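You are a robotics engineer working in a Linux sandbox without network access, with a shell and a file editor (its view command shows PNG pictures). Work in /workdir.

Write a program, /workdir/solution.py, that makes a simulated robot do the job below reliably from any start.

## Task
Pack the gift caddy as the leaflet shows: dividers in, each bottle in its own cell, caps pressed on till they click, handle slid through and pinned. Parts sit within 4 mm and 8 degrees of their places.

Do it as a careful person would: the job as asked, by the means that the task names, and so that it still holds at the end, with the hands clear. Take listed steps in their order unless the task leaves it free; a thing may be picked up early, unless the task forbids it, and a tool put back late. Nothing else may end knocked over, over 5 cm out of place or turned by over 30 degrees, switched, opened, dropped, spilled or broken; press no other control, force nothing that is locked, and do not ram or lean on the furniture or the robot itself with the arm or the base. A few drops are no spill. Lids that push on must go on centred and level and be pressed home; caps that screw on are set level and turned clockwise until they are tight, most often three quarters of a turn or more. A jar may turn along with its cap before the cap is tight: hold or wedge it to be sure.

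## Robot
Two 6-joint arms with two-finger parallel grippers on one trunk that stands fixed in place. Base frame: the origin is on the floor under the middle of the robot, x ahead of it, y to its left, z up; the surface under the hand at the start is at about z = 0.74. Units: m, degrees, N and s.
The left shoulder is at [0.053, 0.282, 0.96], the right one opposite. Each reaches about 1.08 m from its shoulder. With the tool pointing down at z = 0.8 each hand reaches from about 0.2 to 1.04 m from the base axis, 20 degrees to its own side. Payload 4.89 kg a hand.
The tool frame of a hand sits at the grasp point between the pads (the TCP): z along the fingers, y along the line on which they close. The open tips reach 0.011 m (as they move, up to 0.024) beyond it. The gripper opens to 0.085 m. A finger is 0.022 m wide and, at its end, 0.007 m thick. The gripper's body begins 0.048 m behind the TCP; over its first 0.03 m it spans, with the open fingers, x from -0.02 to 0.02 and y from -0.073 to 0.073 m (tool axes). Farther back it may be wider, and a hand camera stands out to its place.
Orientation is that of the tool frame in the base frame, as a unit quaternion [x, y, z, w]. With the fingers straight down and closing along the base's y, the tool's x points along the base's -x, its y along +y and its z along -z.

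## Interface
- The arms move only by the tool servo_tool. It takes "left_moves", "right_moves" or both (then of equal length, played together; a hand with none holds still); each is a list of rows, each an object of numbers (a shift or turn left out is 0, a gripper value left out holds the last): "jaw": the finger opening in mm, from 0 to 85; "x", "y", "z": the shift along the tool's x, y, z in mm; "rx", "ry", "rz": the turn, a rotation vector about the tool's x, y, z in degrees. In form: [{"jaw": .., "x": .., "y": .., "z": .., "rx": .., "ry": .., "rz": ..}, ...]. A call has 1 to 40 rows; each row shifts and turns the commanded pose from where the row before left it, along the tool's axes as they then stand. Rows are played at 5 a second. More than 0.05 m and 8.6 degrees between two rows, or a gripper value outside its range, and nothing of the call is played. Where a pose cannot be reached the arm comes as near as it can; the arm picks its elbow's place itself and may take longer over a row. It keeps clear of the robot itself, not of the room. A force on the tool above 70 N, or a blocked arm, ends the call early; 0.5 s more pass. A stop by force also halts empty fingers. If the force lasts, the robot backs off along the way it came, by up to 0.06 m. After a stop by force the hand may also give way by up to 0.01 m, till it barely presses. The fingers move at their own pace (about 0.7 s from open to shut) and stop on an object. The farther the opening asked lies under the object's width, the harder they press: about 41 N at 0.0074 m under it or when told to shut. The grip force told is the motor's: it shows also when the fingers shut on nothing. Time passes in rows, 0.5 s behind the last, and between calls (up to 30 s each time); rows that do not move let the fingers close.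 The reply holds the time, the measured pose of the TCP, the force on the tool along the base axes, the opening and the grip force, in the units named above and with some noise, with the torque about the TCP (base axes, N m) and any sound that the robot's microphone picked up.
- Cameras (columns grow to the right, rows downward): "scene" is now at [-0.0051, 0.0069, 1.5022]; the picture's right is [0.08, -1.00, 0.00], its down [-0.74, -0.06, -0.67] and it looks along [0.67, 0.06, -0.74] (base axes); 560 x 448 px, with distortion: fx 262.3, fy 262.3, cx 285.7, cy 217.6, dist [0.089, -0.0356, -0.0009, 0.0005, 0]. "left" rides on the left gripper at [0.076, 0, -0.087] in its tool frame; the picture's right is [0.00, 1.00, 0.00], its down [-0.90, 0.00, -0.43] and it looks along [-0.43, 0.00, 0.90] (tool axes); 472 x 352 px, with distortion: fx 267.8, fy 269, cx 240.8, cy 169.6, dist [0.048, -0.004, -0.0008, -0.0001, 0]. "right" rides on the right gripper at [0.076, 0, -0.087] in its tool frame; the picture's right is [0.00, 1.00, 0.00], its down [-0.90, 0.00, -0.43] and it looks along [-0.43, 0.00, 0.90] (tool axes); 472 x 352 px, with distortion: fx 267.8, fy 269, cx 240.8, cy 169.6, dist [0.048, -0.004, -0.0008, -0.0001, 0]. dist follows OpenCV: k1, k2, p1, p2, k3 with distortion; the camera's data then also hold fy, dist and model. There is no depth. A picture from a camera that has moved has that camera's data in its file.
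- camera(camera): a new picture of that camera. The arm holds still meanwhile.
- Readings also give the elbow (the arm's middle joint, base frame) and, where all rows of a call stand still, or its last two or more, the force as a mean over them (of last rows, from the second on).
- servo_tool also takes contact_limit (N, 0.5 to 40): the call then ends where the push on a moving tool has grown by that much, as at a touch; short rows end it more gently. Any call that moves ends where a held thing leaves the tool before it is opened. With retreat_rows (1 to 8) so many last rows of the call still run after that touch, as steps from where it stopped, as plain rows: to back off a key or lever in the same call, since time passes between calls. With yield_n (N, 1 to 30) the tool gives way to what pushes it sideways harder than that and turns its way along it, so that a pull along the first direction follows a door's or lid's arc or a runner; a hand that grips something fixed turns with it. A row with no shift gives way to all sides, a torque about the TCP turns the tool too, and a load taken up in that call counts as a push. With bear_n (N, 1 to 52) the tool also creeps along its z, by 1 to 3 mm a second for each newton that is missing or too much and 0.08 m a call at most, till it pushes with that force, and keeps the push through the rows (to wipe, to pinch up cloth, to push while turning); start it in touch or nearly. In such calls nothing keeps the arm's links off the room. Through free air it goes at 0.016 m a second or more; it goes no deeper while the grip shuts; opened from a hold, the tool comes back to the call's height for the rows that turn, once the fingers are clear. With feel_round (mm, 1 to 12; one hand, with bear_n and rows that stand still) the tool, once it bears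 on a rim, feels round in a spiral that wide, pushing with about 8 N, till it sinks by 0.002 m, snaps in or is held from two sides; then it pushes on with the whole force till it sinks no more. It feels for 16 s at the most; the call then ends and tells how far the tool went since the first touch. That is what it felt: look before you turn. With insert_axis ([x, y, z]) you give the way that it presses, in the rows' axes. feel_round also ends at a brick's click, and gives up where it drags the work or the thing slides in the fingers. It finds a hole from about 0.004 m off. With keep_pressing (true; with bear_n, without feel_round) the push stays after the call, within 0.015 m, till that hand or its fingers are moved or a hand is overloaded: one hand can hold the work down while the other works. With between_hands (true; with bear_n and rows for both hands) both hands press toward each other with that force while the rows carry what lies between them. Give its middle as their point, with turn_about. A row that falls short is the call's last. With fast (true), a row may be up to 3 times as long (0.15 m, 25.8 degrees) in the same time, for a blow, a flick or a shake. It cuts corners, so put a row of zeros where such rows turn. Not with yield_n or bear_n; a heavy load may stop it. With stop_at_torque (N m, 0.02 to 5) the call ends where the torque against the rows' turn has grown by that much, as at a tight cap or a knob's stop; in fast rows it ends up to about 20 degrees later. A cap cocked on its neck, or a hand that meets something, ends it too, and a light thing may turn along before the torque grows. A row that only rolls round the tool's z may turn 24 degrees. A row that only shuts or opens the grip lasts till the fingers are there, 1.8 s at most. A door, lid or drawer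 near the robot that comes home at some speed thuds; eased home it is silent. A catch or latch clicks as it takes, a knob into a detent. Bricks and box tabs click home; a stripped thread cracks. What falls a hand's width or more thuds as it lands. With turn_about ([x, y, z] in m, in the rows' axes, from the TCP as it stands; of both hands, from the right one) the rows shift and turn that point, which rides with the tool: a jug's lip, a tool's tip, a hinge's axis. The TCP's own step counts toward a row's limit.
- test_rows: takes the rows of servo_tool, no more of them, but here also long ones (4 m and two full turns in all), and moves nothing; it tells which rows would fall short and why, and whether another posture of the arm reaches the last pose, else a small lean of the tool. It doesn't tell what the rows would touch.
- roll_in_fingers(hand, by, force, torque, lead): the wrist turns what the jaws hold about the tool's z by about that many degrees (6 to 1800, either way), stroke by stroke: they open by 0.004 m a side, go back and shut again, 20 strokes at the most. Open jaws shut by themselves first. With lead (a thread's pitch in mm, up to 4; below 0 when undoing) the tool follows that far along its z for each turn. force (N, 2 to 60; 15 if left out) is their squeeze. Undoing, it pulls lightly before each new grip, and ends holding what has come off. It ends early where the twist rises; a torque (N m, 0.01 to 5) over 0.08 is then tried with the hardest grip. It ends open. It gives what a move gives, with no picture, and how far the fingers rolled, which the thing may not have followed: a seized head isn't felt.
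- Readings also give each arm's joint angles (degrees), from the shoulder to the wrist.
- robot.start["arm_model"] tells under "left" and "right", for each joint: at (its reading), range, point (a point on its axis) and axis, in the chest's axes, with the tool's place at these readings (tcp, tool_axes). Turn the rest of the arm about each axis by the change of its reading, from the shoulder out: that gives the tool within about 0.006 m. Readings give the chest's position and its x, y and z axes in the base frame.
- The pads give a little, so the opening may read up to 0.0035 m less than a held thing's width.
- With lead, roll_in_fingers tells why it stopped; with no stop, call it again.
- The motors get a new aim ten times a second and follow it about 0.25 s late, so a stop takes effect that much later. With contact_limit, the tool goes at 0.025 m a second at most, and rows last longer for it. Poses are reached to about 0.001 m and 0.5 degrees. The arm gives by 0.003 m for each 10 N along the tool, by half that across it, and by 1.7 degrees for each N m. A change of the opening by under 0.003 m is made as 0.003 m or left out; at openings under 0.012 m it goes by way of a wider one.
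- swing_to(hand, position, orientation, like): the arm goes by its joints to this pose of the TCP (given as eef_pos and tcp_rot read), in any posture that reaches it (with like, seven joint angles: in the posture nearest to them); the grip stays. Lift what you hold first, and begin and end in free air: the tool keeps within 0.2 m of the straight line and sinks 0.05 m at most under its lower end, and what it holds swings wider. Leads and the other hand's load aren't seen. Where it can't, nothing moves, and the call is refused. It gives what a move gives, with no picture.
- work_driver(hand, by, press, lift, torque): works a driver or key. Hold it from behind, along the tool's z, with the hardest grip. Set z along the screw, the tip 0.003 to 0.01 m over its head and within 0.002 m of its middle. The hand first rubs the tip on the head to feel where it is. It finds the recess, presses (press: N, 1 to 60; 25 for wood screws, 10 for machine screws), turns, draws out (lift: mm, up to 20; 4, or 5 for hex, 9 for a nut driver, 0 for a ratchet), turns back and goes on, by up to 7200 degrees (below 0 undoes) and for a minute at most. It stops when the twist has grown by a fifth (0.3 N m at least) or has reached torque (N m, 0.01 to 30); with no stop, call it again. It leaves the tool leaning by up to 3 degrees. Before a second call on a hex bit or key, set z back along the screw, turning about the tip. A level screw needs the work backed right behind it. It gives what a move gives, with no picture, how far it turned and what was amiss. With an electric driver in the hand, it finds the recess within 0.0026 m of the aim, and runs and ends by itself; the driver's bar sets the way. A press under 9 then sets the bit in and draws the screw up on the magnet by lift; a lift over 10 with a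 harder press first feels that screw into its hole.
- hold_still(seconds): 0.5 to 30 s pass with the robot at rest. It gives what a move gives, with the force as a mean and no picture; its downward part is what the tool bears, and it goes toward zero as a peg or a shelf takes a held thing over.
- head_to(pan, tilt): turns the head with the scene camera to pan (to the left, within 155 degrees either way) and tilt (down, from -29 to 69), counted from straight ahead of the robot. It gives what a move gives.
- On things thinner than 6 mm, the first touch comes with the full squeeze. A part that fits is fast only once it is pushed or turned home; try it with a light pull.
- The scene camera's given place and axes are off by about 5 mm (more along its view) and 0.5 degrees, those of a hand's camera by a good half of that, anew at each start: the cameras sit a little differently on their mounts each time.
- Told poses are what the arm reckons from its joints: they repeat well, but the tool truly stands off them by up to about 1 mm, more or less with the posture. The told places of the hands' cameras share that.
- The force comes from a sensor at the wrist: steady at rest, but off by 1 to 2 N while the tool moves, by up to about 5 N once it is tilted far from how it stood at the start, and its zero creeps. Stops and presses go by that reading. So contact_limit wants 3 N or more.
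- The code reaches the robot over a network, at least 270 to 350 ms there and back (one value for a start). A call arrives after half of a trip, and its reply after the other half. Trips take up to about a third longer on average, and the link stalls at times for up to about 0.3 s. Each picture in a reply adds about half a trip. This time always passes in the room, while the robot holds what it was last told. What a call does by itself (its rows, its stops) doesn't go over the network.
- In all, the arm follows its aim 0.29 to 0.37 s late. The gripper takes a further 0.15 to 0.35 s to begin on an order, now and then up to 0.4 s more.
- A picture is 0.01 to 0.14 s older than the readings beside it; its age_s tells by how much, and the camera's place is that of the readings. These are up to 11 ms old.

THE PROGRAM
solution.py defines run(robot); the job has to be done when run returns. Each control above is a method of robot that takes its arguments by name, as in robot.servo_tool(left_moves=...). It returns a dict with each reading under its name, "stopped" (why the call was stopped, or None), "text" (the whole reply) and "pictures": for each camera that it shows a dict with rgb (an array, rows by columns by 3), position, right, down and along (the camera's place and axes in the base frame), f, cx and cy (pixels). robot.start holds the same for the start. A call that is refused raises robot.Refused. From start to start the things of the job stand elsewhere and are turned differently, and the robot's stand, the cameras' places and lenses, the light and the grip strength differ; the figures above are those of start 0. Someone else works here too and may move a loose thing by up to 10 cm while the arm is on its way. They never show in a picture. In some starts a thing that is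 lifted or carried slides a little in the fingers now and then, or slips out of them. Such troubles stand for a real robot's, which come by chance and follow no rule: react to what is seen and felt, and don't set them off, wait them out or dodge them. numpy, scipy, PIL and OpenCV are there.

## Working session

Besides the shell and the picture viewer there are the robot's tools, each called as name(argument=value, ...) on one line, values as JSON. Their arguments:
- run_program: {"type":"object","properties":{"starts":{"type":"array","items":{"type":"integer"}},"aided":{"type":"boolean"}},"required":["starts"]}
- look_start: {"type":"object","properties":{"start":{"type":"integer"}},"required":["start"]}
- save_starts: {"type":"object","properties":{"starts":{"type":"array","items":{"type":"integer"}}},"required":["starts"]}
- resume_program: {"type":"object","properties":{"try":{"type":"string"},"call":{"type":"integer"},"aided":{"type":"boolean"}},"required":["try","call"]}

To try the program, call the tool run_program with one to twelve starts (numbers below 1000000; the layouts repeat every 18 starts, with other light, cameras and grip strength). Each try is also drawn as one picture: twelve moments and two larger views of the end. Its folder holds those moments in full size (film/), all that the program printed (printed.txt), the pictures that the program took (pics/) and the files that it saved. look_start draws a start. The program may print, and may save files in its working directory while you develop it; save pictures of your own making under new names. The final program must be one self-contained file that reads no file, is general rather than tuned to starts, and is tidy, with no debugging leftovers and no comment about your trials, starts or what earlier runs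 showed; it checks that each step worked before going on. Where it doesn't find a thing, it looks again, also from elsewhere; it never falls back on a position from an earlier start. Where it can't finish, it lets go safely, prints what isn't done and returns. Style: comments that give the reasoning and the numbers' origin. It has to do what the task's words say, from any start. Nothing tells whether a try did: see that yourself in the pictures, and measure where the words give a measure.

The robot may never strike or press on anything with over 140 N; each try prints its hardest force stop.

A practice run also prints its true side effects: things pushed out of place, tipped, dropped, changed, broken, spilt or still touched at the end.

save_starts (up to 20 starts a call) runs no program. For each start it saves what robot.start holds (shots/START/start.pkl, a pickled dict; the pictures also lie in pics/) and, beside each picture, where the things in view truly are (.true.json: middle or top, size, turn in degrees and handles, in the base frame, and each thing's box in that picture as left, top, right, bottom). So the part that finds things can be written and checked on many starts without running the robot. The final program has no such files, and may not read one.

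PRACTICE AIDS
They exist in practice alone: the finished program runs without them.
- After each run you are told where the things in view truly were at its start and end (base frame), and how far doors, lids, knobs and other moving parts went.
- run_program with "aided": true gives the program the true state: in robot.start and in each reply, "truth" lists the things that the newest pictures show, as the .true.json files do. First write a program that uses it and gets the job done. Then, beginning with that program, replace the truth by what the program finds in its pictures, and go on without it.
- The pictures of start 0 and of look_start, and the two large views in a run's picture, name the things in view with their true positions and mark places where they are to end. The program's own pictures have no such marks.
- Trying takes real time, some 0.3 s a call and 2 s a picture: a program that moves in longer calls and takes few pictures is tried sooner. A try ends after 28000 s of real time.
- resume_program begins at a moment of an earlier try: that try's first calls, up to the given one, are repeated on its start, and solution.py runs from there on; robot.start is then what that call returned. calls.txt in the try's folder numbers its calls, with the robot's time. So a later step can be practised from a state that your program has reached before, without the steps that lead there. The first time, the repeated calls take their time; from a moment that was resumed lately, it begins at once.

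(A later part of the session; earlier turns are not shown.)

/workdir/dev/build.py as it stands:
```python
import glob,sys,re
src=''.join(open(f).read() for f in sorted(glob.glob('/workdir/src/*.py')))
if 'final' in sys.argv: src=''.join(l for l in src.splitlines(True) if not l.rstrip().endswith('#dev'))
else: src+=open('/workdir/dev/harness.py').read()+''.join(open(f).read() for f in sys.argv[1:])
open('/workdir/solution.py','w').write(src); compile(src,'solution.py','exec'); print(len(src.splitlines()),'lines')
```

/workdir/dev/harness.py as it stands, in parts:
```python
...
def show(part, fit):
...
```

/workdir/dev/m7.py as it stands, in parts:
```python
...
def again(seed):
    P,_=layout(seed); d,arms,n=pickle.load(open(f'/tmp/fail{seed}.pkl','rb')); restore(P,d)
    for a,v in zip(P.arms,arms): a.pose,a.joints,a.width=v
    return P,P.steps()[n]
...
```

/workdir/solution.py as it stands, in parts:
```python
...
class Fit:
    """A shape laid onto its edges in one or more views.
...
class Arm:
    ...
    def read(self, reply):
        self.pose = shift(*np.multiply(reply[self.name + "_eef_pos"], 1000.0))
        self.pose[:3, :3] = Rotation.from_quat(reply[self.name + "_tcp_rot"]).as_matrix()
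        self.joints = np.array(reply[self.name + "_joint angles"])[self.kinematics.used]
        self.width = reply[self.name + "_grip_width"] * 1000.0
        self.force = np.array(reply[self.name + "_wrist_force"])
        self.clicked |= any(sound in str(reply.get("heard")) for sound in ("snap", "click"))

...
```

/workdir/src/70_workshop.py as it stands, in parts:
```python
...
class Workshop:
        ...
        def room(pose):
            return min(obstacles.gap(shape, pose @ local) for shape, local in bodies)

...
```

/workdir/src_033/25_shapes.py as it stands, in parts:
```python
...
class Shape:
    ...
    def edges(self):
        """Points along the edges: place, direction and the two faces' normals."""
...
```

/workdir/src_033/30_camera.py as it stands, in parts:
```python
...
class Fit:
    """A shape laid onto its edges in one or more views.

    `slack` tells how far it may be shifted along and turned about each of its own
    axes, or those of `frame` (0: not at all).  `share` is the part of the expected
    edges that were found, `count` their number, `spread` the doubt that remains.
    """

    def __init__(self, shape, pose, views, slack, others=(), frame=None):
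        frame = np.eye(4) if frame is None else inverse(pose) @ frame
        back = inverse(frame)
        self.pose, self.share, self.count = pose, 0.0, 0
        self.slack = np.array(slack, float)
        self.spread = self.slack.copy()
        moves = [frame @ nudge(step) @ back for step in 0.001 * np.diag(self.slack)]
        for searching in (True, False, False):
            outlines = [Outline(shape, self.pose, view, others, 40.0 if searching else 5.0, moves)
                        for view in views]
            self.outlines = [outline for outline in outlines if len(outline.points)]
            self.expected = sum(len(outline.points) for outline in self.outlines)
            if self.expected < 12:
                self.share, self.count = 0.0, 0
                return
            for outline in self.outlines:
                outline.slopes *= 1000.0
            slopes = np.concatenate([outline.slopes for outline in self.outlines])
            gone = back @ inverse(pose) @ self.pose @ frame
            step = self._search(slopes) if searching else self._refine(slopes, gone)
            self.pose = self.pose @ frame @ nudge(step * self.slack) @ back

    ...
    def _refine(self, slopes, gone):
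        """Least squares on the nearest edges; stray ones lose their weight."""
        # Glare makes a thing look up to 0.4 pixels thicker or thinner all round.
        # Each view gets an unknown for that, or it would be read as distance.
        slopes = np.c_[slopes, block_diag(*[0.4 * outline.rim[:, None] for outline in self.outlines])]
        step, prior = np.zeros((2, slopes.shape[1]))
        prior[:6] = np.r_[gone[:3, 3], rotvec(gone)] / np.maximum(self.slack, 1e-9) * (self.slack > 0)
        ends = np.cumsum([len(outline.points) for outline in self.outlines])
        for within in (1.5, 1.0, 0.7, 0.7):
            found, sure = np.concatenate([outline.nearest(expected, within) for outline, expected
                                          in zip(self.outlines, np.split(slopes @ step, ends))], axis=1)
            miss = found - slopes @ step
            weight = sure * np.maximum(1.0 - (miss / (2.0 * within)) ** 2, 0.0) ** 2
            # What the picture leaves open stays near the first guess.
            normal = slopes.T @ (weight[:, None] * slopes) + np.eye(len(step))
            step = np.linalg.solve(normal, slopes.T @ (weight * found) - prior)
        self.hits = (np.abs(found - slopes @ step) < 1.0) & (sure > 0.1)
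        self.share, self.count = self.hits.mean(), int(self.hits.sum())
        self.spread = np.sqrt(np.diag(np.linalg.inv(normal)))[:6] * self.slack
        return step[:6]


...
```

```bash
cd /workdir && sed -n 2020,2270p solution.py
```

```text
    def slide(self, arm, swing, short_by, step):
        """Slide the handle, swung by so much about the near gable's hole, till it is `short_by` from home."""
        part, middle = arm.load, (GABLE_IN + GABLE_OUT) / 2.0
        seat = part.base.pose @ part.seat
        attitude = shift(*-seat[:3, 3]) @ seat @ turn(0.0, *swing)
        for _ in range(8):
            # At a stop the hand gives way to the hole, and so shows where that really is.
            before = part.short_by
            hole = place(part.pose, (before - middle, 0.0, 0.0))
            goal = shift(*hole) @ attitude @ shift(x=middle - short_by) @ inverse(arm.hold)
            stopped = arm.feel([goal], part.kind.push, step)
            if not stopped or abs(part.short_by - before) < 1.5 or part.short_by < 3.0:
                return

    def thread(self, arm, tools):
        """Put the handle from the gate through both gables; tells whether its tip got into the far one."""
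        part = arm.load
        if arm.feel(tools[:2], part.kind.push, 2.0):
            return False
        # The tip meets the far gable 32 mm from home.  Its taper finds the hole from 3 mm off,
        # and a swing of 1.3 degrees moves it as far.
        for swing in ((0, 0), (1.3, 0), (-1.3, 0), (0, 1.3), (0, -1.3), (1, 1), (-1, -1), (1, -1), (-1, 1)):
            self.slide(arm, swing, 38.0, 5.0)
            self.slide(arm, swing, -part.kind.beyond, 2.0)
            if part.short_by < part.kind.enough:
                return True
        self.slide(arm, (0, 0), 167.0, 5.0)
        return False

    def back_out(self, arm, tools):
        """Take the load out the way it came, so gently that the caddy (3.5 N) stays down."""
        for _ in range(3):
            nearest = min(range(len(tools)), key=lambda k: sum(gap(tools[k], arm.pose)))
            if not arm.feel(tools[max(nearest - 1, 1):0:-1], 4.0):
                arm.move(tools[0])
                return
        part = arm.load
        self.release(arm, None, None)
        raise Failed(f"the {part.name} is stuck")

    def insert(self, arm, watcher):
        part, kind = arm.load, arm.load.kind
        gate = len(kind.way) - 1
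        for attempt in range(4):
            tools = self.align(arm, watcher, 6.0)
            arm.move(*tools[:2])
            try:
                if not arm.feel(tools[2:gate + 1], 8.0):
                    # At the gate a cap hides the bottle's mouth, and a second look adds nothing.
                    # For the others it shows little of the caddy, which is given little slack.
                    if kind is not CAP_KIND:
                        tools = self.align(arm, watcher, 2.0)
                    # What has to find a round hole may feel for it, once looking alone has failed.
                    search = attempt > 0 and kind in (CAP_KIND, PIN_KIND)
                    if (self.thread(arm, tools[gate:]) if kind is HANDLE_KIND
                            else self.push_home(arm, tools[gate:], search)):
                        self.release(arm, part.base, part.base.pose @ part.seat)
                        arm.move(shift(*(-4.0 * part.pose[:3, :3] @ kind.inward)) @ raised(arm.pose, self.HOVER))
                        return
            finally:
                if arm.load:
                    self.back_out(arm, tools)
        raise Failed(f"the {part.name} does not go in")

    def see_seated(self, arm, part, watcher):
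        """Measure a part that has been let go in its place; tells how far it stands proud."""
        views = self.views_of_caddy(arm, watcher)
        fit = self.scene.fit_in_seat(part, views)
        if fit.share < part.kind.shows:
            part.put(None, None)
            raise Failed(f"the {part.name} is not in its place")
        part.pose = fit.pose
        return part.short_by

    def press(self, arm, part, force):
        """Press a part home with the shut fingertips: in the grip the pads slide from 25 N on."""
        inward, crown = part.pose[:3, :3] @ part.kind.inward, place(part.pose, part.kind.crown)
        # The hand keeps the attitude in which it brought the part, as that has room.
        above, tips = arm.pose, place(arm.pose, np.r_[pad(0.0, -1), pad(0.0, 1)])
        tips = tips[tips[:, 2] < tips[:, 2].min() + 8.0]
        foremost = tips[tips @ inward > (tips @ inward).max() - 1.0].mean(0)

        def at(depth):
            return shift(*(crown - foremost + depth * inward)) @ above

        arm.move(at(-40.0), jaw=0.0)
        arm.move(at(-8.0))
        rest = arm.force
        arm.feel([at(max(part.short_by, 0.0) + 4.0)], min(force, 8.0), 2.0)
        # The arm gives, so that each of these steps adds only some 4 to 8 N.
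        for _ in range(14):
            pushed = (rest - arm.force) @ inward
            if arm.clicked or force <= 8.0 or pushed > force:
                break
            arm.feel([shift(*(2.5 * inward)) @ arm.pose], 20.0, 1.5)
        arm.move(at(-20.0), above)


# ---------------------------------------------------------------------------
# The job
# ---------------------------------------------------------------------------

class Packer(Handler):

    ATTEMPTS = 6

    def fetch(self, part):
        """Take a part so that it can be packed, moving it or the caddy first if need be."""
        if self.scene.askew(part):
            arm = self.nearest_arms(part.pose)[0]
            self.make_room(arm)
            self.see_askew(arm, part)
        plan = self.plan(part, part.pose)
        if plan is None:
            # The full caddy weighs 13 N and is hard to hold, so it is moved only at need.
            if self.roomiest_seat(part)[0] <= 2.0:
                self.settle_caddy()
            if part in self.scene.dividers and self.plan(part, part.pose) is None:
                self.pick_up_fallen(part)
                self.reconsider(part)
                return
            if part.kind.raising and part.pose[2, 2] < 0.9:
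                self.lay_ready(part)
            if self.plan(part, part.pose) is None:
                self.relocate(part, lambda pose: self.plan(part, pose, 6.0))
            plan = self.plan(part, part.pose)
        if plan is None:
            raise Failed(f"no hand can pack the {part.name}")
        arm, grip, part.pose, part.seat = plan
        self.grasp(arm, part, grip)

    def reconsider(self, part):
        """Find the way in for a divider that was picked up anyhow, or kept in the hand through a setback."""
        for _ in range(5):
            arm = part.holder
            if arm.grip in part.kind.grips:
                break
            self.hand_over(arm)
        else:
            raise Failed(f"the {part.name} cannot be passed to the other hand")
        if self.best_seat(arm, part, arm.grip, self.scene.obstacles(part))[0] <= 2.0:
            self.settle_caddy()
        room, seat = self.best_seat(arm, part, arm.grip, self.scene.obstacles(part))
        if room <= 2.0:
            raise Failed(f"the hand has no room to put the {part.name} in")
        part.seat = seat
        self.make_room(arm)

    def bring(self, part):
        """Put a part in; gives the hand that did it and the one that watches."""
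        if part.holder in self.arms:
            self.reconsider(part)
        else:
            self.fetch(part)
        arm, part.tried = part.holder, True
        self.travel(arm, part.way_in(part.seat)[0] @ inverse(arm.hold))
        watcher = self.post_watcher(arm, part, arm.grip)
        self.insert(arm, watcher)
        return arm, watcher

    def revisit(self, part):
        """Go back over a part that is in its place already, but has not been checked or pressed."""
        _, seat, arm, grip = self.roomiest_seat(part)
        if seat is None:
            raise Failed(f"no hand can reach the {part.name}")
        part.seat = seat
        self.make_room(arm)
        self.travel(arm, raised(part.way_in(seat)[-1] @ grip.pose, self.HOVER), grip.width + part.kind.play)
        return arm, self.post_watcher(arm, part, grip)

    def choose_cap(self, part):
        """Caps are all alike, so one that has fallen or is hemmed in is left till the others are gone."""
        for other in [part] + self.scene.caps:
            if other.holder is None and other.pose is not None:
                part.pose, other.pose = other.pose, part.pose
                if self.plan(part, part.pose):
                    return
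                part.pose, other.pose = other.pose, part.pose

    def pack(self, part):
        if part.kind is CAP_KIND and part.holder is None:
            self.choose_cap(part)
        for thing in (part.base, part):
            if thing.pose is None:
                raise Failed(f"the {thing.name} is not to be seen")
        arm, watcher = self.revisit(part) if part.holder is part.base else self.bring(part)
        proud = self.see_seated(arm, part, watcher)
        if part.kind is CAP_KIND:
            # Push fits take up to 45 N.
            self.press(arm, part, 52.0)
            if not any(arm.clicked for arm in self.arms):
                raise Failed("a cap does not click")
        else:
            if proud > 1.5 and part.kind.crown:
                self.press(arm, part, part.kind.push)
                proud = self.see_seated(arm, part, watcher)
            # The job allows 4 mm; a little is kept back for the measurement.
            if proud > 3.5:
                raise Failed(f"the {part.name} is not right home")
        part.done = True

    def clear_hands(self, keep=()):
        """Put down what is held, but for the parts to `keep`, and take both hands out of the way."""
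        for arm in self.arms:
            if not self.route(arm, self.parking(arm)):
                arm.feel([raised(arm.pose, self.HOVER)], 8.0)
        for arm in self.arms:
            if arm.load and arm.load not in keep:
                self.make_room(arm)
                self.set_aside(arm)
        self.make_room(self.arms[0])
        self.park(self.arms[0])

    def persist(self, step):
        """Do a step; after each setback, look at everything anew and try again."""
        for arm in self.arms:
            arm.clicked = False
        for self.setbacks in range(self.ATTEMPTS):
            try:
                if self.setbacks:
                    # A divider would not stand on the table.
                    self.clear_hands(keep=self.scene.dividers)
                    self.survey()
                return step()
            except (Failed, self.robot.Refused) as trouble:
                print(f"Setback: {trouble}.")
        raise Failed(f"a step failed {self.ATTEMPTS} times")

    def steps(self):
        packing = [functools.partial(self.pack, part) for part in self.scene.parts if part.base]
        # If the caddy has been moved meanwhile, it is best carried back before the bottles are in.
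        return [self.survey, self.settle_caddy, *packing[:3], self.settle_caddy, *packing[3:], self.clear_hands]


def run(robot):
    packer = Packer(robot)
    try:
        for step in packer.steps():
            packer.persist(step)
    except Failed as trouble:
        print(f"Giving up, as {trouble}.")
        with contextlib.suppress(Failed, robot.Refused):
            packer.clear_hands()
    undone = [part.name for part in packer.scene.parts if part.base and not part.done]
    print("Not packed: " + ", ".join(undone) + "." if undone else "The caddy is packed.")
```

```bash
cd /workdir && cat > dev/lint.py <<'E'
import ast,re,collections
src=open('/workdir/solution.py').read(); tree=ast.parse(src)
words=collections.Counter(re.findall(r'\w+',src))
for n in ast.walk(tree):
    if isinstance(n,(ast.FunctionDef,ast.ClassDef)) and words[n.name]<2 and not n.name.startswith('__'): print('unused def',n.name,n.lineno)
    if isinstance(n,(ast.Import,ast.ImportFrom)):
        for a in n.names:
            if words[a.asname or a.name]<2: print('unused import',a.name)
loads=collections.Counter(n.id for n in ast.walk(tree) if isinstance(n,ast.Name) and isinstance(n.ctx,ast.Load))
attrs=collections.Counter(n.attr for n in ast.walk(tree) if isinstance(n,ast.Attribute) and isinstance(n.ctx,ast.Load))
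def stores(body):
    for s in body:
        if isinstance(s,(ast.Assign,ast.AnnAssign)):
            for n in ast.walk(s):
                if isinstance(n,ast.Name) and isinstance(n.ctx,ast.Store): yield n
for n in stores(tree.body):
    if not loads[n.id]: print('unused global',n.id,n.lineno)
for c in tree.body:
    if isinstance(c,ast.ClassDef):
        for n in stores(c.body):
            if not attrs[n.id] and not loads[n.id]: print('unused class attr',c.name,n.id)
for n in ast.walk(tree):
    if isinstance(n,ast.Attribute) and isinstance(n.ctx,ast.Store) and not attrs[n.attr]: print('attr never read',n.attr,n.lineno)
    if isinstance(n,ast.FunctionDef):
        l={m.id for m in ast.walk(n) if isinstance(m,ast.Name) and isinstance(m.ctx,ast.Load)}
        for m in ast.walk(n):
            if isinstance(m,ast.Name) and isinstance(m.ctx,ast.Store) and m.id not in l and m.id!='_': print('unused local',n.name,m.id,m.lineno)
        for a in n.args.args:
            if a.arg not in l and a.arg not in('self','cls'): print('unused arg',n.name,a.arg)
print([ (i+1,l) for i,l in enumerate(src.splitlines()) if re.search(r'#dev|note\(|show\(|open\(|pickle|truth|trial run|start \d|TODO|earlier run',l)])
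print('max line',max(map(len,src.splitlines())), 'trailing ws',sum(l!=l.rstrip() for l in src.splitlines()))
E
python3 dev/lint.py; head -5 src/10_geometry.py; ls src
```

```text
attr never read spread 568
attr never read spread 621
[]
max line 119 trailing ws 0
import contextlib
import dataclasses
import functools
import itertools
import math
10_geometry.py
20_arm.py
25_shapes.py
30_camera.py
40_survey.py
50_hands.py
55_parts.py
60_scene.py
70_workshop.py
75_planner.py
80_job.py
```

```bash
cd /workdir && grep -n "spread" src/*.py dev/harness.py | cut -c1-200; grep -n -A6 "def fit(self" src/60_scene.py | cut -c1-200
python3 - <<'E'
import re
p='/workdir/src/30_camera.py'; s=open(p).read()
s=s.replace("        self.spread = self.slack.copy()\n","        self.spread = self.slack.copy()  #dev\n")
s=s.replace("[:6] * self.slack\n        return step[:6]","[:6] * self.slack  #dev\n        return step[:6]")
s=s.replace("edges that were found, `count` their number, `spread` the doubt that remains.","edges that were found, and `count` their number.")
open(p,'w').write(s)
p='/workdir/src/10_geometry.py'; s=open(p).read()
doc='''"""Pack the gift caddy: dividers, bottles, caps, handle and pin, in the leaflet's order.

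There is no depth camera, so both hand cameras picture the table from many sides.  What is
not bare table is carved out of these views, and models of the parts are laid onto their edges.
The same models tell which hand, grip and way have room.  If the hands have none round the
caddy, it is first carried to where they have.

Each part is looked at again before it is taken, in the fingers before it goes in, and in its
place afterwards; whatever may touch moves under a limit on the force.  After a setback the
hands are cleared, the table is surveyed anew and the step is tried again.
"""

'''
if not s.startswith('"""'): open(p,'w').write(doc+s)
E
python3 dev/build.py final; python3 dev/lint.py; sed -n '/def fit(self/,/def fit_on_table/p' src/60_scene.py
```

```text
src/30_camera.py:178:    edges that were found, `count` their number, `spread` the doubt that remains.
src/30_camera.py:186:        self.spread = self.slack.copy()
src/30_camera.py:239:        self.spread = np.sqrt(np.diag(np.linalg.inv(normal)))[:6] * self.slack
dev/harness.py:40:    note(f"    fit{DEV['fits']} {part.name} {fit.share:.2f}/{fit.count} moved", six(inverse(part.pose) @ fit.pose), 'spread', fit.spread)
78:    def fit(self, part, views, slack, frame=None, pose=None):
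79-        """Lay a part onto its edges, beginning at `pose` or where it is believed to be."""
80-        with self.supposing({part: part.pose if pose is None else pose}):
81-            others = [other.body for other in self.parts if other is not part and other.pose is not None]
82-            fit = Fit(*part.body, views, slack, others, frame)
83-            show(part, fit)  #dev
84-        return fit
2275 lines
[]
max line 119 trailing ws 0
    def fit(self, part, views, slack, frame=None, pose=None):
        """Lay a part onto its edges, beginning at `pose` or where it is believed to be."""
        with self.supposing({part: part.pose if pose is None else pose}):
            others = [other.body for other in self.parts if other is not part and other.pose is not None]
            fit = Fit(*part.body, views, slack, others, frame)
            show(part, fit)  #dev
        return fit

    def fit_on_table(self, part, views, slack, pose=None):
```

```bash
cd /workdir && sed -n 30,60p dev/harness.py | cut -c1-200; python3 - <<'E'
p='/workdir/src/60_scene.py'; s=open(p).read()
old="""            fit = Fit(*part.body, views, slack, others, frame)
            show(part, fit)  #dev
        return fit
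"""
new="""            fit = Fit(*part.body, views, slack, others, frame)  #dev
            show(part, fit)  #dev
            return fit  #dev
            return Fit(*part.body, views, slack, others, frame)
"""
assert old in s
open(p,'w').write(s.replace(old,new))
E
python3 dev/build.py final; python3 dev/lint.py; cp solution.py final_034.py; rm -rf src_034; cp -r src src_034; df -h /workdir | tail -1; du -sh runs
```

```text
    o = f.outlines[k]; hits = f.hits[sum(len(q.points) for q in f.outlines[:k]):][:len(o.points)] if f.count else np.zeros(len(o.points), bool)
    uv = o.view.project(place(f.pose, o.points)); h, w = o.view.rgb.shape[:2]
    x0, y0 = np.maximum(uv.min(0) - pad, 0).astype(int); x1, y1 = np.minimum(uv.max(0) + pad, (w, h)).astype(int)
    s = min(size[0] / (x1 - x0), size[1] / (y1 - y0))
    im = Image.fromarray(o.view.rgb[y0:y1, x0:x1]).resize((int((x1 - x0) * s), int((y1 - y0) * s)), Image.BICUBIC); d = ImageDraw.Draw(im)
    for (u, v), k in zip((uv - (x0, y0) + .5) * s, hits): d.rectangle([u - .5, v - .5, u + .5, v + .5], fill=(0, 255, 0) if k else (255, 0, 0))
    d.text((2, 2), f"#{DEV['fits']} {f.share:.2f}", fill=(255, 255, 0))
    return im
def show(part, fit):
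    DEV['fits'] += 1
    note(f"    fit{DEV['fits']} {part.name} {fit.share:.2f}/{fit.count} moved", six(inverse(part.pose) @ fit.pose), 'spread', fit.spread)
    try:
        os.makedirs('fits', exist_ok=True); ims = [draw_fit(fit, k) for k in range(len(fit.outlines))]
        W = Image.new('RGB', (sum(i.width for i in ims), max(i.height for i in ims)))
        for k, i in enumerate(ims): W.paste(i, (sum(j.width for j in ims[:k]), 0))
        W.save(f"fits/{DEV['fits']:03d}.png")
    except Exception as e: pass
class Spy:
    def __init__(self, robot): self.robot, self.start, self.Refused = robot, robot.start, robot.Refused; DEV['log'].append(('start', {}, robot.start))
    def __getattr__(self, name):
        def call(**kw):
            DEV['calls'] += 1
            r = getattr(self.robot, name)(**kw); DEV['t'] = r.get('t', DEV['t']); DEV['truth'] = r.get('truth', DEV['truth'])
            DEV['log'].append((name, kw, r))
            s = sounds(r.get('text', '')) if name != 'camera' else []
            if s: note('   said', s)
            return r
        return call
_run = run
def run(robot):
    try: _run(Spy(robot))
2274 lines
[]
max line 119 trailing ws 0
/dev/vda        252G   12G   70G  15% /
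11G	runs
```

run_program(starts=[112,114,118,119,120,121,122,123,124,125,126,127])

```text
start 112: the program ran to its end; ended at 860 s after 367 calls; force stops 0; side effects: none; picture: runs/034_start112/film.png
truly, at the start (base frame, m): gift caddy middle [0.718, 0.099, 0.825], turned -33.0 degrees; long divider middle [0.538, 0.318, 0.771], turned -96.0 degrees; short divider middle [0.503, 0.322, 0.771], turned -96.0 degrees; short divider middle [0.468, 0.326, 0.771], turned -96.0 degrees; purple soy miniature middle [0.62, -0.192, 0.802], turned 147.0 degrees; red chilli oil miniature middle [0.522, -0.283, 0.802], turned 54.0 degrees; yellow sesame oil miniature middle [0.512, 0.119, 0.802], turned 173.0 degrees; blue vinegar miniature middle [0.612, -0.337, 0.802], turned 177.0 degrees; green pepper oil miniature middle [0.693, -0.107, 0.802], turned 81.0 degrees; white rice wine miniature middle [0.556, -0.094, 0.802], turned 24.0 degrees; caddy handle middle [0.796, 0.435, 0.748], turned -109.0 degrees; handle pin middle [0.609, 0.241, 0.749], turned -16.0 degrees; gift cap middle [0.698, -0.318, 0.75], turned 110.0 degrees; gift cap middle [0.571, 0.004, 0.75], turned -96.0 degrees; gift cap middle [0.816, -0.18, 0.75], turned 137.0 degrees; gift cap middle [0.615, -0.103, 0.75], turned 83.0 degrees
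truly, at the end (base frame, m): gift caddy middle [0.719, 0.101, 0.825], turned -33.0 degrees; purple soy miniature middle [0.668, 0.106, 0.81], turned -80.0 degrees; red chilli oil miniature middle [0.708, 0.081, 0.81], turned 66.0 degrees; yellow sesame oil miniature middle [0.746, 0.056, 0.81], turned 155.0 degrees; blue vinegar miniature middle [0.693, 0.145, 0.81], turned 54.0 degrees; green pepper oil miniature middle [0.732, 0.12, 0.81], turned -102.0 degrees; white rice wine miniature middle [0.77, 0.097, 0.81], turned 172.0 degrees; caddy handle middle [0.717, 0.102, 0.891], turned -32.0 degrees; handle pin middle [0.789, 0.056, 0.903], turned 107.0 degrees; gift cap middle [0.693, 0.145, 0.865], turned 92.0 degrees; gift cap middle [0.708, 0.081, 0.865], turned -40.0 degrees; gift cap middle [0.732, 0.12, 0.865], turned 89.0 degrees; gift cap middle [0.668, 0.106, 0.865], turned -131.0 degrees; gift cap middle [0.77, 0.097, 0.865], turned 71.0 degrees; gift cap middle [0.746, 0.056, 0.865], turned 17.0 degrees; divider holder middle [0.503, 0.322, 0.75], turned -96.0 degrees
The caddy is packed.

start 114: the program ran to its end; ended at 872 s after 370 calls; force stops 0; side effects: none; picture: runs/034_start114/film.png
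truly, at the start (base frame, m): gift caddy middle [0.668, 0.062, 0.825], turned -15.0 degrees; long divider middle [0.679, 0.323, 0.771], turned -95.0 degrees; short divider middle [0.644, 0.327, 0.771], turned -95.0 degrees; short divider middle [0.609, 0.33, 0.771], turned -95.0 degrees; purple soy miniature middle [0.823, -0.133, 0.802], turned 125.0 degrees; red chilli oil miniature middle [0.548, -0.168, 0.802], turned 73.0 degrees; yellow sesame oil miniature middle [0.532, 0.039, 0.802], turned 135.0 degrees; blue vinegar miniature middle [0.809, -0.064, 0.802], turned 109.0 degrees; green pepper oil miniature middle [0.458, -0.097, 0.802], turned -92.0 degrees; white rice wine miniature middle [0.48, -0.266, 0.802], turned 92.0 degrees; caddy handle middle [0.777, 0.285, 0.748], turned -80.0 degrees; handle pin middle [0.814, 0.154, 0.749], turned 86.0 degrees; gift cap middle [0.479, 0.165, 0.75], turned -26.0 degrees; gift cap middle [0.451, -0.154, 0.75], turned 76.0 degrees; gift cap middle [0.691, -0.091, 0.75], turned 122.0 degrees; gift cap middle [0.554, 0.187, 0.75], turned -87.0 degrees
truly, at the end (base frame, m): gift caddy middle [0.668, 0.063, 0.825], turned -14.0 degrees; purple soy miniature middle [0.619, 0.052, 0.81], turned -83.0 degrees; red chilli oil miniature middle [0.662, 0.042, 0.81], turned -166.0 degrees; yellow sesame oil miniature middle [0.707, 0.029, 0.81], turned 137.0 degrees; blue vinegar miniature middle [0.628, 0.097, 0.81], turned 109.0 degrees; green pepper oil miniature middle [0.674, 0.086, 0.81], turned -107.0 degrees; white rice wine miniature middle [0.72, 0.074, 0.81], turned 68.0 degrees; caddy handle middle [0.666, 0.064, 0.891], turned -14.0 degrees; handle pin middle [0.748, 0.042, 0.903], turned 172.0 degrees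; gift cap middle [0.628, 0.097, 0.865], turned -24.0 degrees; gift cap middle [0.619, 0.052, 0.865], turned -116.0 degrees; gift cap middle [0.707, 0.029, 0.865], turned 139.0 degrees; gift cap middle [0.72, 0.074, 0.865], turned 173.0 degrees; gift cap middle [0.662, 0.042, 0.865], turned 42.0 degrees; gift cap middle [0.674, 0.086, 0.865], turned 126.0 degrees; divider holder middle [0.644, 0.327, 0.75], turned -96.0 degrees
The caddy is packed.

start 118: the program ran to its end; ended at 983 s after 431 calls; force stops 0; side effects: none; picture: runs/034_start118/film.png
truly, at the start (base frame, m): gift caddy middle [0.763, 0.053, 0.825], turned -100.0 degrees; long divider middle [0.699, 0.347, 0.771], turned -83.0 degrees; short divider middle [0.664, 0.343, 0.771], turned -83.0 degrees; short divider middle [0.629, 0.339, 0.771], turned -83.0 degrees; purple soy miniature middle [0.957, 0.071, 0.802], turned -34.0 degrees; red chilli oil miniature middle [0.721, -0.083, 0.802], turned 2.0 degrees; yellow sesame oil miniature middle [0.657, -0.194, 0.802], turned 174.0 degrees; blue vinegar miniature middle [0.571, -0.345, 0.802], turned -109.0 degrees; green pepper oil miniature middle [0.779, -0.198, 0.802], turned -176.0 degrees; white rice wine miniature middle [0.616, -0.027, 0.802], turned -157.0 degrees; caddy handle middle [0.896, 0.239, 0.748], turned -153.0 degrees; handle pin middle [0.554, 0.365, 0.749], turned -32.0 degrees; gift cap middle [0.795, -0.115, 0.75], turned 31.0 degrees; gift cap middle [0.937, -0.171, 0.75], turned 7.0 degrees; gift cap middle [0.574, -0.134, 0.75], turned 5.0 degrees; gift cap middle [0.598, 0.092, 0.75], turned 60.0 degrees
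truly, at the end (base frame, m): gift caddy middle [0.686, 0.075, 0.825], turned -76.0 degrees; short divider middle [0.692, 0.053, 0.773], turned -166.0 degrees; short divider middle [0.68, 0.097, 0.773], turned 14.0 degrees; purple soy miniature middle [0.653, 0.113, 0.81], turned 25.0 degrees; red chilli oil miniature middle [0.664, 0.07, 0.81], turned 47.0 degrees; yellow sesame oil miniature middle [0.674, 0.026, 0.81], turned 113.0 degrees; blue vinegar miniature middle [0.698, 0.125, 0.81], turned -169.0 degrees; green pepper oil miniature middle [0.708, 0.08, 0.81], turned 111.0 degrees; white rice wine miniature middle [0.718, 0.037, 0.81], turned -67.0 degrees; caddy handle middle [0.685, 0.076, 0.891], turned -76.0 degrees; handle pin middle [0.706, -0.006, 0.903], turned 164.0 degrees; gift cap middle [0.664, 0.07, 0.865], turned -90.0 degrees; gift cap middle [0.653, 0.113, 0.865], turned 107.0 degrees; gift cap middle [0.698, 0.125, 0.865], turned 118.0 degrees; gift cap middle [0.708, 0.08, 0.865], turned 55.0 degrees; gift cap middle [0.674, 0.026, 0.865], turned 38.0 degrees
Setback: the green bottle slipped out of the fingers.
The caddy is packed.

start 119: the program ran to its end; ended at 906 s after 391 calls; force stops 0; side effects: none; picture: runs/034_start119/film.png
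truly, at the start (base frame, m): gift caddy middle [0.83, 0.193, 0.825], turned -91.0 degrees; long divider middle [0.668, 0.309, 0.771], turned -124.0 degrees; short divider middle [0.639, 0.328, 0.771], turned -124.0 degrees; short divider middle [0.61, 0.348, 0.771], turned -124.0 degrees; purple soy miniature middle [0.641, -0.064, 0.802], turned 164.0 degrees; red chilli oil miniature middle [0.722, -0.219, 0.802], turned 135.0 degrees; yellow sesame oil miniature middle [0.71, 0.169, 0.802], turned 22.0 degrees; blue vinegar miniature middle [0.911, -0.174, 0.802], turned -172.0 degrees; green pepper oil miniature middle [0.638, 0.113, 0.802], turned 170.0 degrees; white rice wine miniature middle [0.712, -0.142, 0.802], turned 174.0 degrees; caddy handle middle [0.852, 0.471, 0.748], turned 84.0 degrees; handle pin middle [0.697, 0.012, 0.749], turned -58.0 degrees; gift cap middle [0.534, -0.074, 0.75], turned 3.0 degrees; gift cap middle [0.505, 0.087, 0.75], turned -68.0 degrees; gift cap middle [0.828, -0.211, 0.75], turned -51.0 degrees; gift cap middle [0.636, -0.208, 0.75], turned 52.0 degrees
truly, at the end (base frame, m): gift caddy middle [0.552, -0.209, 0.825], turned -91.0 degrees; short divider middle [0.552, -0.186, 0.773], turned -1.0 degrees; short divider middle [0.551, -0.232, 0.773], turned -1.0 degrees; purple soy miniature middle [0.528, -0.164, 0.81], turned 58.0 degrees; red chilli oil miniature middle [0.529, -0.209, 0.81], turned 90.0 degrees; yellow sesame oil miniature middle [0.527, -0.254, 0.81], turned -55.0 degrees; blue vinegar miniature middle [0.576, -0.165, 0.81], turned 111.0 degrees; green pepper oil miniature middle [0.576, -0.21, 0.81], turned 79.0 degrees; white rice wine miniature middle [0.575, -0.257, 0.81], turned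 67.0 degrees; caddy handle middle [0.552, -0.207, 0.891], turned -91.0 degrees; handle pin middle [0.55, -0.292, 0.903], turned 25.0 degrees; gift cap middle [0.576, -0.21, 0.865], turned 15.0 degrees; gift cap middle [0.576, -0.165, 0.865], turned -129.0 degrees; gift cap middle [0.575, -0.257, 0.865], turned -157.0 degrees; gift cap middle [0.529, -0.209, 0.865], turned 151.0 degrees; gift cap middle [0.528, -0.164, 0.865], turned 35.0 degrees
The caddy is packed.

start 120: the program ran to its end; ended at 991 s after 438 calls; force stops 0; side effects: none; picture: runs/034_start120/film.png
truly, at the start (base frame, m): gift caddy middle [0.658, 0.219, 0.825], turned 140.0 degrees; long divider middle [0.566, 0.438, 0.771], turned -90.0 degrees; short divider middle [0.531, 0.438, 0.771], turned -90.0 degrees; short divider middle [0.496, 0.438, 0.771], turned -90.0 degrees; purple soy miniature middle [0.636, -0.104, 0.802], turned -139.0 degrees; red chilli oil miniature middle [0.667, 0.073, 0.802], turned -42.0 degrees; yellow sesame oil miniature middle [0.561, -0.012, 0.802], turned -55.0 degrees; blue vinegar miniature middle [0.734, -0.008, 0.802], turned 84.0 degrees; green pepper oil miniature middle [0.745, -0.112, 0.802], turned 83.0 degrees; white rice wine miniature middle [0.556, -0.195, 0.802], turned 94.0 degrees; caddy handle middle [0.691, 0.481, 0.748], turned 128.0 degrees; handle pin middle [0.444, 0.071, 0.749], turned -146.0 degrees; gift cap middle [0.658, -0.21, 0.75], turned 120.0 degrees; gift cap middle [0.84, 0.15, 0.75], turned -26.0 degrees; gift cap middle [0.541, -0.145, 0.75], turned -6.0 degrees; gift cap middle [0.504, 0.186, 0.75], turned -59.0 degrees
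truly, at the end (base frame, m): gift caddy middle [0.597, 0.149, 0.825], turned -119.0 degrees; long divider middle [0.597, 0.149, 0.773], turned -119.0 degrees; short divider middle [0.609, 0.169, 0.773], turned -29.0 degrees; short divider middle [0.586, 0.129, 0.773], turned 151.0 degrees; purple soy miniature middle [0.599, 0.201, 0.81], turned -93.0 degrees; red chilli oil miniature middle [0.577, 0.16, 0.81], turned -112.0 degrees; yellow sesame oil miniature middle [0.555, 0.12, 0.81], turned -159.0 degrees; blue vinegar miniature middle [0.64, 0.177, 0.81], turned -20.0 degrees; green pepper oil miniature middle [0.618, 0.137, 0.81], turned 129.0 degrees; white rice wine miniature middle [0.596, 0.098, 0.81], turned 140.0 degrees; caddy handle middle [0.598, 0.15, 0.891], turned -119.0 degrees; handle pin middle [0.557, 0.076, 0.903], turned 151.0 degrees; gift cap middle [0.596, 0.098, 0.865], turned -180.0 degrees; gift cap middle [0.618, 0.137, 0.865], turned 62.0 degrees; gift cap middle [0.599, 0.201, 0.865], turned 55.0 degrees; gift cap middle [0.64, 0.177, 0.865], turned -149.0 degrees
Setback: the short divider has shifted in the fingers.
Setback: the short divider has shifted in the fingers.
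The caddy is packed.

start 121: the program ran to its end; ended at 974 s after 472 calls; force stops 0; side effects: none; picture: runs/034_start121/film.png
truly, at the start (base frame, m): gift caddy middle [0.798, 0.22, 0.825], turned -49.0 degrees; long divider middle [0.624, 0.467, 0.771], turned -91.0 degrees; short divider middle [0.589, 0.468, 0.771], turned -91.0 degrees; short divider middle [0.554, 0.468, 0.771], turned -91.0 degrees; purple soy miniature middle [0.584, -0.181, 0.802], turned 168.0 degrees; red chilli oil miniature middle [0.879, 0.066, 0.802], turned 33.0 degrees; yellow sesame oil miniature middle [0.802, 0.045, 0.802], turned 80.0 degrees; blue vinegar miniature middle [0.719, -0.237, 0.802], turned 115.0 degrees; green pepper oil miniature middle [0.635, 0.001, 0.802], turned -63.0 degrees; white rice wine miniature middle [0.642, 0.082, 0.802], turned -77.0 degrees; caddy handle middle [0.768, 0.393, 0.748], turned 158.0 degrees; handle pin middle [0.591, 0.248, 0.749], turned 121.0 degrees; gift cap middle [0.731, 0.045, 0.75], turned -91.0 degrees; gift cap middle [0.893, -0.227, 0.75], turned -24.0 degrees; gift cap middle [0.62, -0.092, 0.75], turned 152.0 degrees; gift cap middle [0.793, -0.074, 0.75], turned 169.0 degrees
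truly, at the end (base frame, m): gift caddy middle [0.609, 0.15, 0.825], turned -120.0 degrees; short divider middle [0.597, 0.13, 0.773], turned 150.0 degrees; short divider middle [0.62, 0.169, 0.773], turned 150.0 degrees; purple soy miniature middle [0.613, 0.202, 0.81], turned -147.0 degrees; red chilli oil miniature middle [0.589, 0.162, 0.81], turned -42.0 degrees; yellow sesame oil miniature middle [0.566, 0.122, 0.81], turned 155.0 degrees; blue vinegar miniature middle [0.651, 0.177, 0.81], turned 11.0 degrees; green pepper oil miniature middle [0.628, 0.139, 0.81], turned -2.0 degrees; white rice wine miniature middle [0.606, 0.099, 0.81], turned 177.0 degrees; caddy handle middle [0.769, 0.393, 0.748], turned 158.0 degrees; handle pin middle [0.564, 0.271, 0.749], turned 165.0 degrees; gift cap middle [0.589, 0.162, 0.865], turned 104.0 degrees; gift cap middle [0.628, 0.139, 0.865], turned 170.0 degrees; gift cap middle [0.651, 0.177, 0.865], turned 33.0 degrees; gift cap middle [0.606, 0.099, 0.865], turned -144.0 degrees; gift cap middle [0.613, 0.202, 0.865], turned -148.0 degrees
Setback: the cap slipped out of the fingers.
Setback: no hand can take the cap where it is.
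Setback: no hand can take the cap where it is.
Setback: no hand can take the cap where it is.
Setback: no hand can take the cap where it is.
Setback: no hand can take the cap where it is.
Setback: no hand can take the cap where it is.
Giving up, as a step failed 6 times.
Not packed: cap, handle, pin.

start 122: the program ran to its end; ended at 887 s after 372 calls; force stops 0; side effects: none; picture: runs/034_start122/film.png
truly, at the start (base frame, m): gift caddy middle [0.621, 0.186, 0.825], turned 176.0 degrees; long divider middle [0.628, 0.394, 0.771], turned -93.0 degrees; short divider middle [0.593, 0.395, 0.771], turned -93.0 degrees; short divider middle [0.558, 0.397, 0.771], turned -93.0 degrees; purple soy miniature middle [0.762, 0.088, 0.802], turned 159.0 degrees; red chilli oil miniature middle [0.781, -0.256, 0.802], turned 61.0 degrees; yellow sesame oil miniature middle [0.603, -0.043, 0.802], turned 145.0 degrees; blue vinegar miniature middle [0.837, 0.004, 0.802], turned -8.0 degrees; green pepper oil miniature middle [0.529, 0.025, 0.802], turned 21.0 degrees; white rice wine miniature middle [0.739, -0.332, 0.802], turned 39.0 degrees; caddy handle middle [0.765, 0.488, 0.748], turned 77.0 degrees; handle pin middle [0.757, 0.181, 0.749], turned 137.0 degrees; gift cap middle [0.7, 0.085, 0.75], turned 33.0 degrees; gift cap middle [0.822, -0.052, 0.75], turned -116.0 degrees; gift cap middle [0.642, -0.146, 0.75], turned 84.0 degrees; gift cap middle [0.685, -0.242, 0.75], turned -33.0 degrees
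truly, at the end (base frame, m): gift caddy middle [0.612, 0.15, 0.825], turned -120.0 degrees; purple soy miniature middle [0.614, 0.201, 0.81], turned -157.0 degrees; red chilli oil miniature middle [0.592, 0.163, 0.81], turned 166.0 degrees; yellow sesame oil miniature middle [0.57, 0.122, 0.81], turned -140.0 degrees; blue vinegar miniature middle [0.656, 0.178, 0.81], turned -113.0 degrees; green pepper oil miniature middle [0.632, 0.139, 0.81], turned 66.0 degrees; white rice wine miniature middle [0.61, 0.099, 0.81], turned 80.0 degrees; caddy handle middle [0.613, 0.151, 0.891], turned -120.0 degrees; handle pin middle [0.57, 0.078, 0.903], turned 148.0 degrees; gift cap middle [0.614, 0.201, 0.865], turned -56.0 degrees; gift cap middle [0.592, 0.163, 0.865], turned -12.0 degrees; gift cap middle [0.57, 0.122, 0.865], turned 173.0 degrees; gift cap middle [0.656, 0.178, 0.865], turned -133.0 degrees; gift cap middle [0.632, 0.139, 0.865], turned -72.0 degrees; gift cap middle [0.61, 0.099, 0.865], turned -15.0 degrees; divider holder middle [0.593, 0.395, 0.75], turned -93.0 degrees
The caddy is packed.

start 123: the program ran to its end; ended at 865 s after 376 calls; force stops 0; side effects: none; picture: runs/034_start123/film.png
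truly, at the start (base frame, m): gift caddy middle [0.659, 0.079, 0.825], turned -95.0 degrees; long divider middle [0.554, 0.325, 0.771], turned -106.0 degrees; short divider middle [0.52, 0.334, 0.771], turned -106.0 degrees; short divider middle [0.487, 0.344, 0.771], turned -106.0 degrees; purple soy miniature middle [0.554, 0.07, 0.802], turned 23.0 degrees; red chilli oil miniature middle [0.622, -0.152, 0.802], turned -169.0 degrees; yellow sesame oil miniature middle [0.508, -0.318, 0.802], turned 153.0 degrees; blue vinegar miniature middle [0.588, -0.085, 0.802], turned 16.0 degrees; green pepper oil miniature middle [0.797, 0.092, 0.802], turned 52.0 degrees; white rice wine miniature middle [0.845, -0.317, 0.802], turned -4.0 degrees; caddy handle middle [0.721, 0.229, 0.748], turned -1.0 degrees; handle pin middle [0.655, 0.325, 0.749], turned -93.0 degrees; gift cap middle [0.468, 0.127, 0.75], turned 128.0 degrees; gift cap middle [0.749, -0.183, 0.75], turned 37.0 degrees; gift cap middle [0.634, -0.323, 0.75], turned 169.0 degrees; gift cap middle [0.467, -0.233, 0.75], turned 70.0 degrees
truly, at the end (base frame, m): gift caddy middle [0.67, 0.09, 0.825], turned -44.0 degrees; long divider middle [0.67, 0.09, 0.773], turned 136.0 degrees; short divider middle [0.654, 0.106, 0.773], turned -134.0 degrees; short divider middle [0.687, 0.074, 0.773], turned 46.0 degrees; purple soy miniature middle [0.622, 0.105, 0.81], turned -36.0 degrees; red chilli oil miniature middle [0.655, 0.072, 0.81], turned -168.0 degrees; yellow sesame oil miniature middle [0.688, 0.041, 0.81], turned 125.0 degrees; blue vinegar miniature middle [0.653, 0.139, 0.81], turned 166.0 degrees; green pepper oil miniature middle [0.686, 0.108, 0.81], turned 9.0 degrees; white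 rice wine miniature middle [0.72, 0.073, 0.81], turned -64.0 degrees; caddy handle middle [0.669, 0.091, 0.891], turned -44.0 degrees; handle pin middle [0.73, 0.032, 0.903], turned -134.0 degrees; gift cap middle [0.653, 0.139, 0.865], turned -74.0 degrees; gift cap middle [0.622, 0.105, 0.865], turned -37.0 degrees; gift cap middle [0.655, 0.072, 0.865], turned 171.0 degrees; gift cap middle [0.688, 0.041, 0.865], turned 56.0 degrees
The caddy is packed.

start 124: the program ran to its end; ended at 1450 s after 710 calls; force stops 0; side effects: none; picture: runs/034_start124/film.png
truly, at the start (base frame, m): gift caddy middle [0.812, 0.118, 0.825], turned -136.0 degrees; long divider middle [0.734, 0.406, 0.771], turned -93.0 degrees; short divider middle [0.699, 0.407, 0.771], turned -93.0 degrees; short divider middle [0.664, 0.409, 0.771], turned -93.0 degrees; purple soy miniature middle [0.718, -0.128, 0.802], turned -148.0 degrees; red chilli oil miniature middle [0.795, -0.303, 0.802], turned -50.0 degrees; yellow sesame oil miniature middle [0.83, -0.071, 0.802], turned 153.0 degrees; blue vinegar miniature middle [0.689, -0.267, 0.802], turned -165.0 degrees; green pepper oil miniature middle [0.852, -0.159, 0.802], turned -54.0 degrees; white rice wine miniature middle [0.641, -0.137, 0.802], turned -17.0 degrees; caddy handle middle [0.881, 0.461, 0.748], turned 133.0 degrees; handle pin middle [0.722, 0.257, 0.749], turned 59.0 degrees; gift cap middle [0.963, -0.108, 0.75], turned 71.0 degrees; gift cap middle [0.874, -0.351, 0.75], turned -47.0 degrees; gift cap middle [0.738, -0.025, 0.75], turned 174.0 degrees; gift cap middle [0.62, -0.214, 0.75], turned -40.0 degrees
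truly, at the end (base frame, m): gift caddy middle [0.654, 0.092, 0.825], turned -105.0 degrees; purple soy miniature middle [0.644, 0.144, 0.81], turned -88.0 degrees; red chilli oil miniature middle [0.632, 0.098, 0.81], turned -110.0 degrees; yellow sesame oil miniature middle [0.621, 0.054, 0.81], turned -117.0 degrees; blue vinegar miniature middle [0.687, 0.129, 0.81], turned 105.0 degrees; green pepper oil miniature middle [0.675, 0.085, 0.81], turned -159.0 degrees; white rice wine miniature middle [0.664, 0.042, 0.81], turned -138.0 degrees; caddy handle middle [0.664, 0.122, 0.89], turned -103.0 degrees; handle pin middle [0.722, 0.257, 0.749], turned 59.0 degrees; gift cap middle [0.644, 0.144, 0.865], turned 101.0 degrees; gift cap middle [0.675, 0.085, 0.865], turned -107.0 degrees; gift cap middle [0.664, 0.042, 0.865], turned -36.0 degrees; gift cap middle [0.621, 0.054, 0.865], turned 65.0 degrees; gift cap middle [0.687, 0.129, 0.865], turned -33.0 degrees; gift cap middle [0.632, 0.098, 0.865], turned -23.0 degrees; divider holder middle [0.699, 0.407, 0.75], turned -92.0 degrees
Setback: the handle is not in its place.
Setback: the handle is not in its place.
Setback: the handle is not in its place.
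Setback: the handle is not in its place.
Setback: the handle is not in its place.
Setback: the handle is not in its place.
Giving up, as a step failed 6 times.
Not packed: handle, pin.

start 125: the program ran to its end; ended at 948 s after 408 calls; force stops 0; side effects: none; picture: runs/034_start125/film.png
truly, at the start (base frame, m): gift caddy middle [0.607, 0.22, 0.825], turned -60.0 degrees; long divider middle [0.685, 0.46, 0.771], turned -90.0 degrees; short divider middle [0.65, 0.46, 0.771], turned -90.0 degrees; short divider middle [0.615, 0.46, 0.771], turned -90.0 degrees; purple soy miniature middle [0.819, 0.116, 0.802], turned -80.0 degrees; red chilli oil miniature middle [0.83, -0.194, 0.802], turned 129.0 degrees; yellow sesame oil miniature middle [0.735, 0.034, 0.802], turned -121.0 degrees; blue vinegar miniature middle [0.818, -0.305, 0.802], turned -153.0 degrees; green pepper oil miniature middle [0.669, 0.005, 0.802], turned -178.0 degrees; white rice wine miniature middle [0.846, -0.075, 0.802], turned 133.0 degrees; caddy handle middle [0.919, 0.285, 0.748], turned -127.0 degrees; handle pin middle [0.565, 0.443, 0.749], turned 161.0 degrees; gift cap middle [0.836, 0.062, 0.75], turned -10.0 degrees; gift cap middle [0.596, -0.027, 0.75], turned -151.0 degrees; gift cap middle [0.623, -0.239, 0.75], turned -28.0 degrees; gift cap middle [0.649, 0.067, 0.75], turned -33.0 degrees
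truly, at the end (base frame, m): gift caddy middle [0.607, 0.22, 0.825], turned -59.0 degrees; purple soy miniature middle [0.563, 0.248, 0.81], turned 28.0 degrees; red chilli oil miniature middle [0.587, 0.208, 0.81], turned 111.0 degrees; yellow sesame oil miniature middle [0.611, 0.168, 0.81], turned 13.0 degrees; blue vinegar miniature middle [0.605, 0.272, 0.81], turned 178.0 degrees; green pepper oil miniature middle [0.628, 0.231, 0.81], turned 93.0 degrees; white rice wine miniature middle [0.649, 0.193, 0.81], turned 118.0 degrees; caddy handle middle [0.606, 0.222, 0.891], turned -59.0 degrees; handle pin middle [0.651, 0.15, 0.903], turned -146.0 degrees; gift cap middle [0.563, 0.248, 0.865], turned 114.0 degrees; gift cap middle [0.628, 0.231, 0.865], turned 166.0 degrees; gift cap middle [0.649, 0.193, 0.865], turned 94.0 degrees; gift cap middle [0.611, 0.168, 0.865], turned 154.0 degrees; gift cap middle [0.587, 0.208, 0.865], turned -174.0 degrees; gift cap middle [0.605, 0.272, 0.865], turned -136.0 degrees; divider holder middle [0.65, 0.46, 0.75], turned -90.0 degrees
Setback: the long divider slipped out of the fingers.
The caddy is packed.

start 126: the program ran to its end; ended at 956 s after 413 calls; force stops 0; side effects: none; picture: runs/034_start126/film.png
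truly, at the start (base frame, m): gift caddy middle [0.805, 0.104, 0.825], turned 179.0 degrees; long divider middle [0.625, 0.432, 0.771], turned -91.0 degrees; short divider middle [0.59, 0.433, 0.771], turned -91.0 degrees; short divider middle [0.555, 0.434, 0.771], turned -91.0 degrees; purple soy miniature middle [0.541, -0.069, 0.802], turned 170.0 degrees; red chilli oil miniature middle [0.618, -0.166, 0.802], turned -137.0 degrees; yellow sesame oil miniature middle [0.731, 0.011, 0.802], turned 165.0 degrees; blue vinegar miniature middle [0.627, -0.237, 0.802], turned -30.0 degrees; green pepper oil miniature middle [0.804, 0.227, 0.802], turned -35.0 degrees; white rice wine miniature middle [0.821, -0.098, 0.802], turned -57.0 degrees; caddy handle middle [0.76, 0.487, 0.748], turned 148.0 degrees; handle pin middle [0.776, 0.348, 0.749], turned -5.0 degrees; gift cap middle [0.729, -0.102, 0.75], turned 22.0 degrees; gift cap middle [0.623, 0.161, 0.75], turned -115.0 degrees; gift cap middle [0.6, 0.071, 0.75], turned -154.0 degrees; gift cap middle [0.651, -0.002, 0.75], turned -7.0 degrees
truly, at the end (base frame, m): gift caddy middle [0.536, 0.194, 0.825], turned -91.0 degrees; purple soy miniature middle [0.514, 0.239, 0.81], turned 64.0 degrees; red chilli oil miniature middle [0.513, 0.193, 0.81], turned 171.0 degrees; yellow sesame oil miniature middle [0.513, 0.148, 0.81], turned 89.0 degrees; blue vinegar miniature middle [0.561, 0.238, 0.81], turned -105.0 degrees; green pepper oil miniature middle [0.559, 0.193, 0.81], turned -124.0 degrees; white rice wine miniature middle [0.559, 0.148, 0.81], turned 18.0 degrees; caddy handle middle [0.537, 0.195, 0.891], turned -90.0 degrees; handle pin middle [0.536, 0.11, 0.903], turned 179.0 degrees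; gift cap middle [0.513, 0.193, 0.865], turned -20.0 degrees; gift cap middle [0.561, 0.238, 0.865], turned 170.0 degrees; gift cap middle [0.514, 0.239, 0.865], turned 26.0 degrees; gift cap middle [0.559, 0.193, 0.865], turned -7.0 degrees; gift cap middle [0.559, 0.148, 0.865], turned 16.0 degrees; gift cap middle [0.513, 0.148, 0.865], turned -167.0 degrees; divider holder middle [0.59, 0.433, 0.75], turned -91.0 degrees
Setback: the white bottle slipped out of the fingers.
The caddy is packed.

start 127: the program ran to its end; ended at 967 s after 429 calls; force stops 0; side effects: none; picture: runs/034_start127/film.png
truly, at the start (base frame, m): gift caddy middle [0.879, -0.045, 0.825], turned 167.0 degrees; long divider middle [0.7, 0.488, 0.771], turned -85.0 degrees; short divider middle [0.665, 0.485, 0.771], turned -85.0 degrees; short divider middle [0.63, 0.482, 0.771], turned -85.0 degrees; purple soy miniature middle [0.907, 0.133, 0.802], turned -71.0 degrees; red chilli oil miniature middle [0.896, -0.259, 0.802], turned 67.0 degrees; yellow sesame oil miniature middle [0.617, -0.119, 0.802], turned -125.0 degrees; blue vinegar miniature middle [0.659, 0.12, 0.802], turned -28.0 degrees; green pepper oil miniature middle [1.032, -0.142, 0.802], turned -118.0 degrees; white rice wine miniature middle [0.871, 0.207, 0.802], turned 48.0 degrees; caddy handle middle [0.915, 0.562, 0.748], turned 115.0 degrees; handle pin middle [0.55, 0.497, 0.749], turned 154.0 degrees; gift cap middle [0.699, 0.229, 0.75], turned -154.0 degrees; gift cap middle [0.734, -0.154, 0.75], turned 95.0 degrees; gift cap middle [0.718, 0.014, 0.75], turned -97.0 degrees; gift cap middle [0.76, -0.293, 0.75], turned 32.0 degrees
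truly, at the end (base frame, m): gift caddy middle [0.598, 0.165, 0.825], turned -90.0 degrees; purple soy miniature middle [0.576, 0.211, 0.81], turned -176.0 degrees; red chilli oil miniature middle [0.576, 0.165, 0.81], turned -158.0 degrees; yellow sesame oil miniature middle [0.575, 0.118, 0.81], turned 161.0 degrees; blue vinegar miniature middle [0.621, 0.212, 0.81], turned 167.0 degrees; green pepper oil miniature middle [0.622, 0.165, 0.81], turned -72.0 degrees; white rice wine miniature middle [0.621, 0.12, 0.81], turned 124.0 degrees; caddy handle middle [0.598, 0.167, 0.891], turned -90.0 degrees; handle pin middle [0.598, 0.082, 0.903], turned 178.0 degrees; gift cap middle [0.576, 0.165, 0.865], turned 117.0 degrees; gift cap middle [0.622, 0.165, 0.865], turned 5.0 degrees; gift cap middle [0.621, 0.12, 0.865], turned -11.0 degrees; gift cap middle [0.576, 0.211, 0.865], turned 92.0 degrees; gift cap middle [0.575, 0.118, 0.865], turned 43.0 degrees; gift cap middle [0.621, 0.212, 0.865], turned 3.0 degrees; divider holder middle [0.665, 0.485, 0.75], turned -85.0 degrees
Setback: the caddy is not where it was.
The caddy is packed.
```

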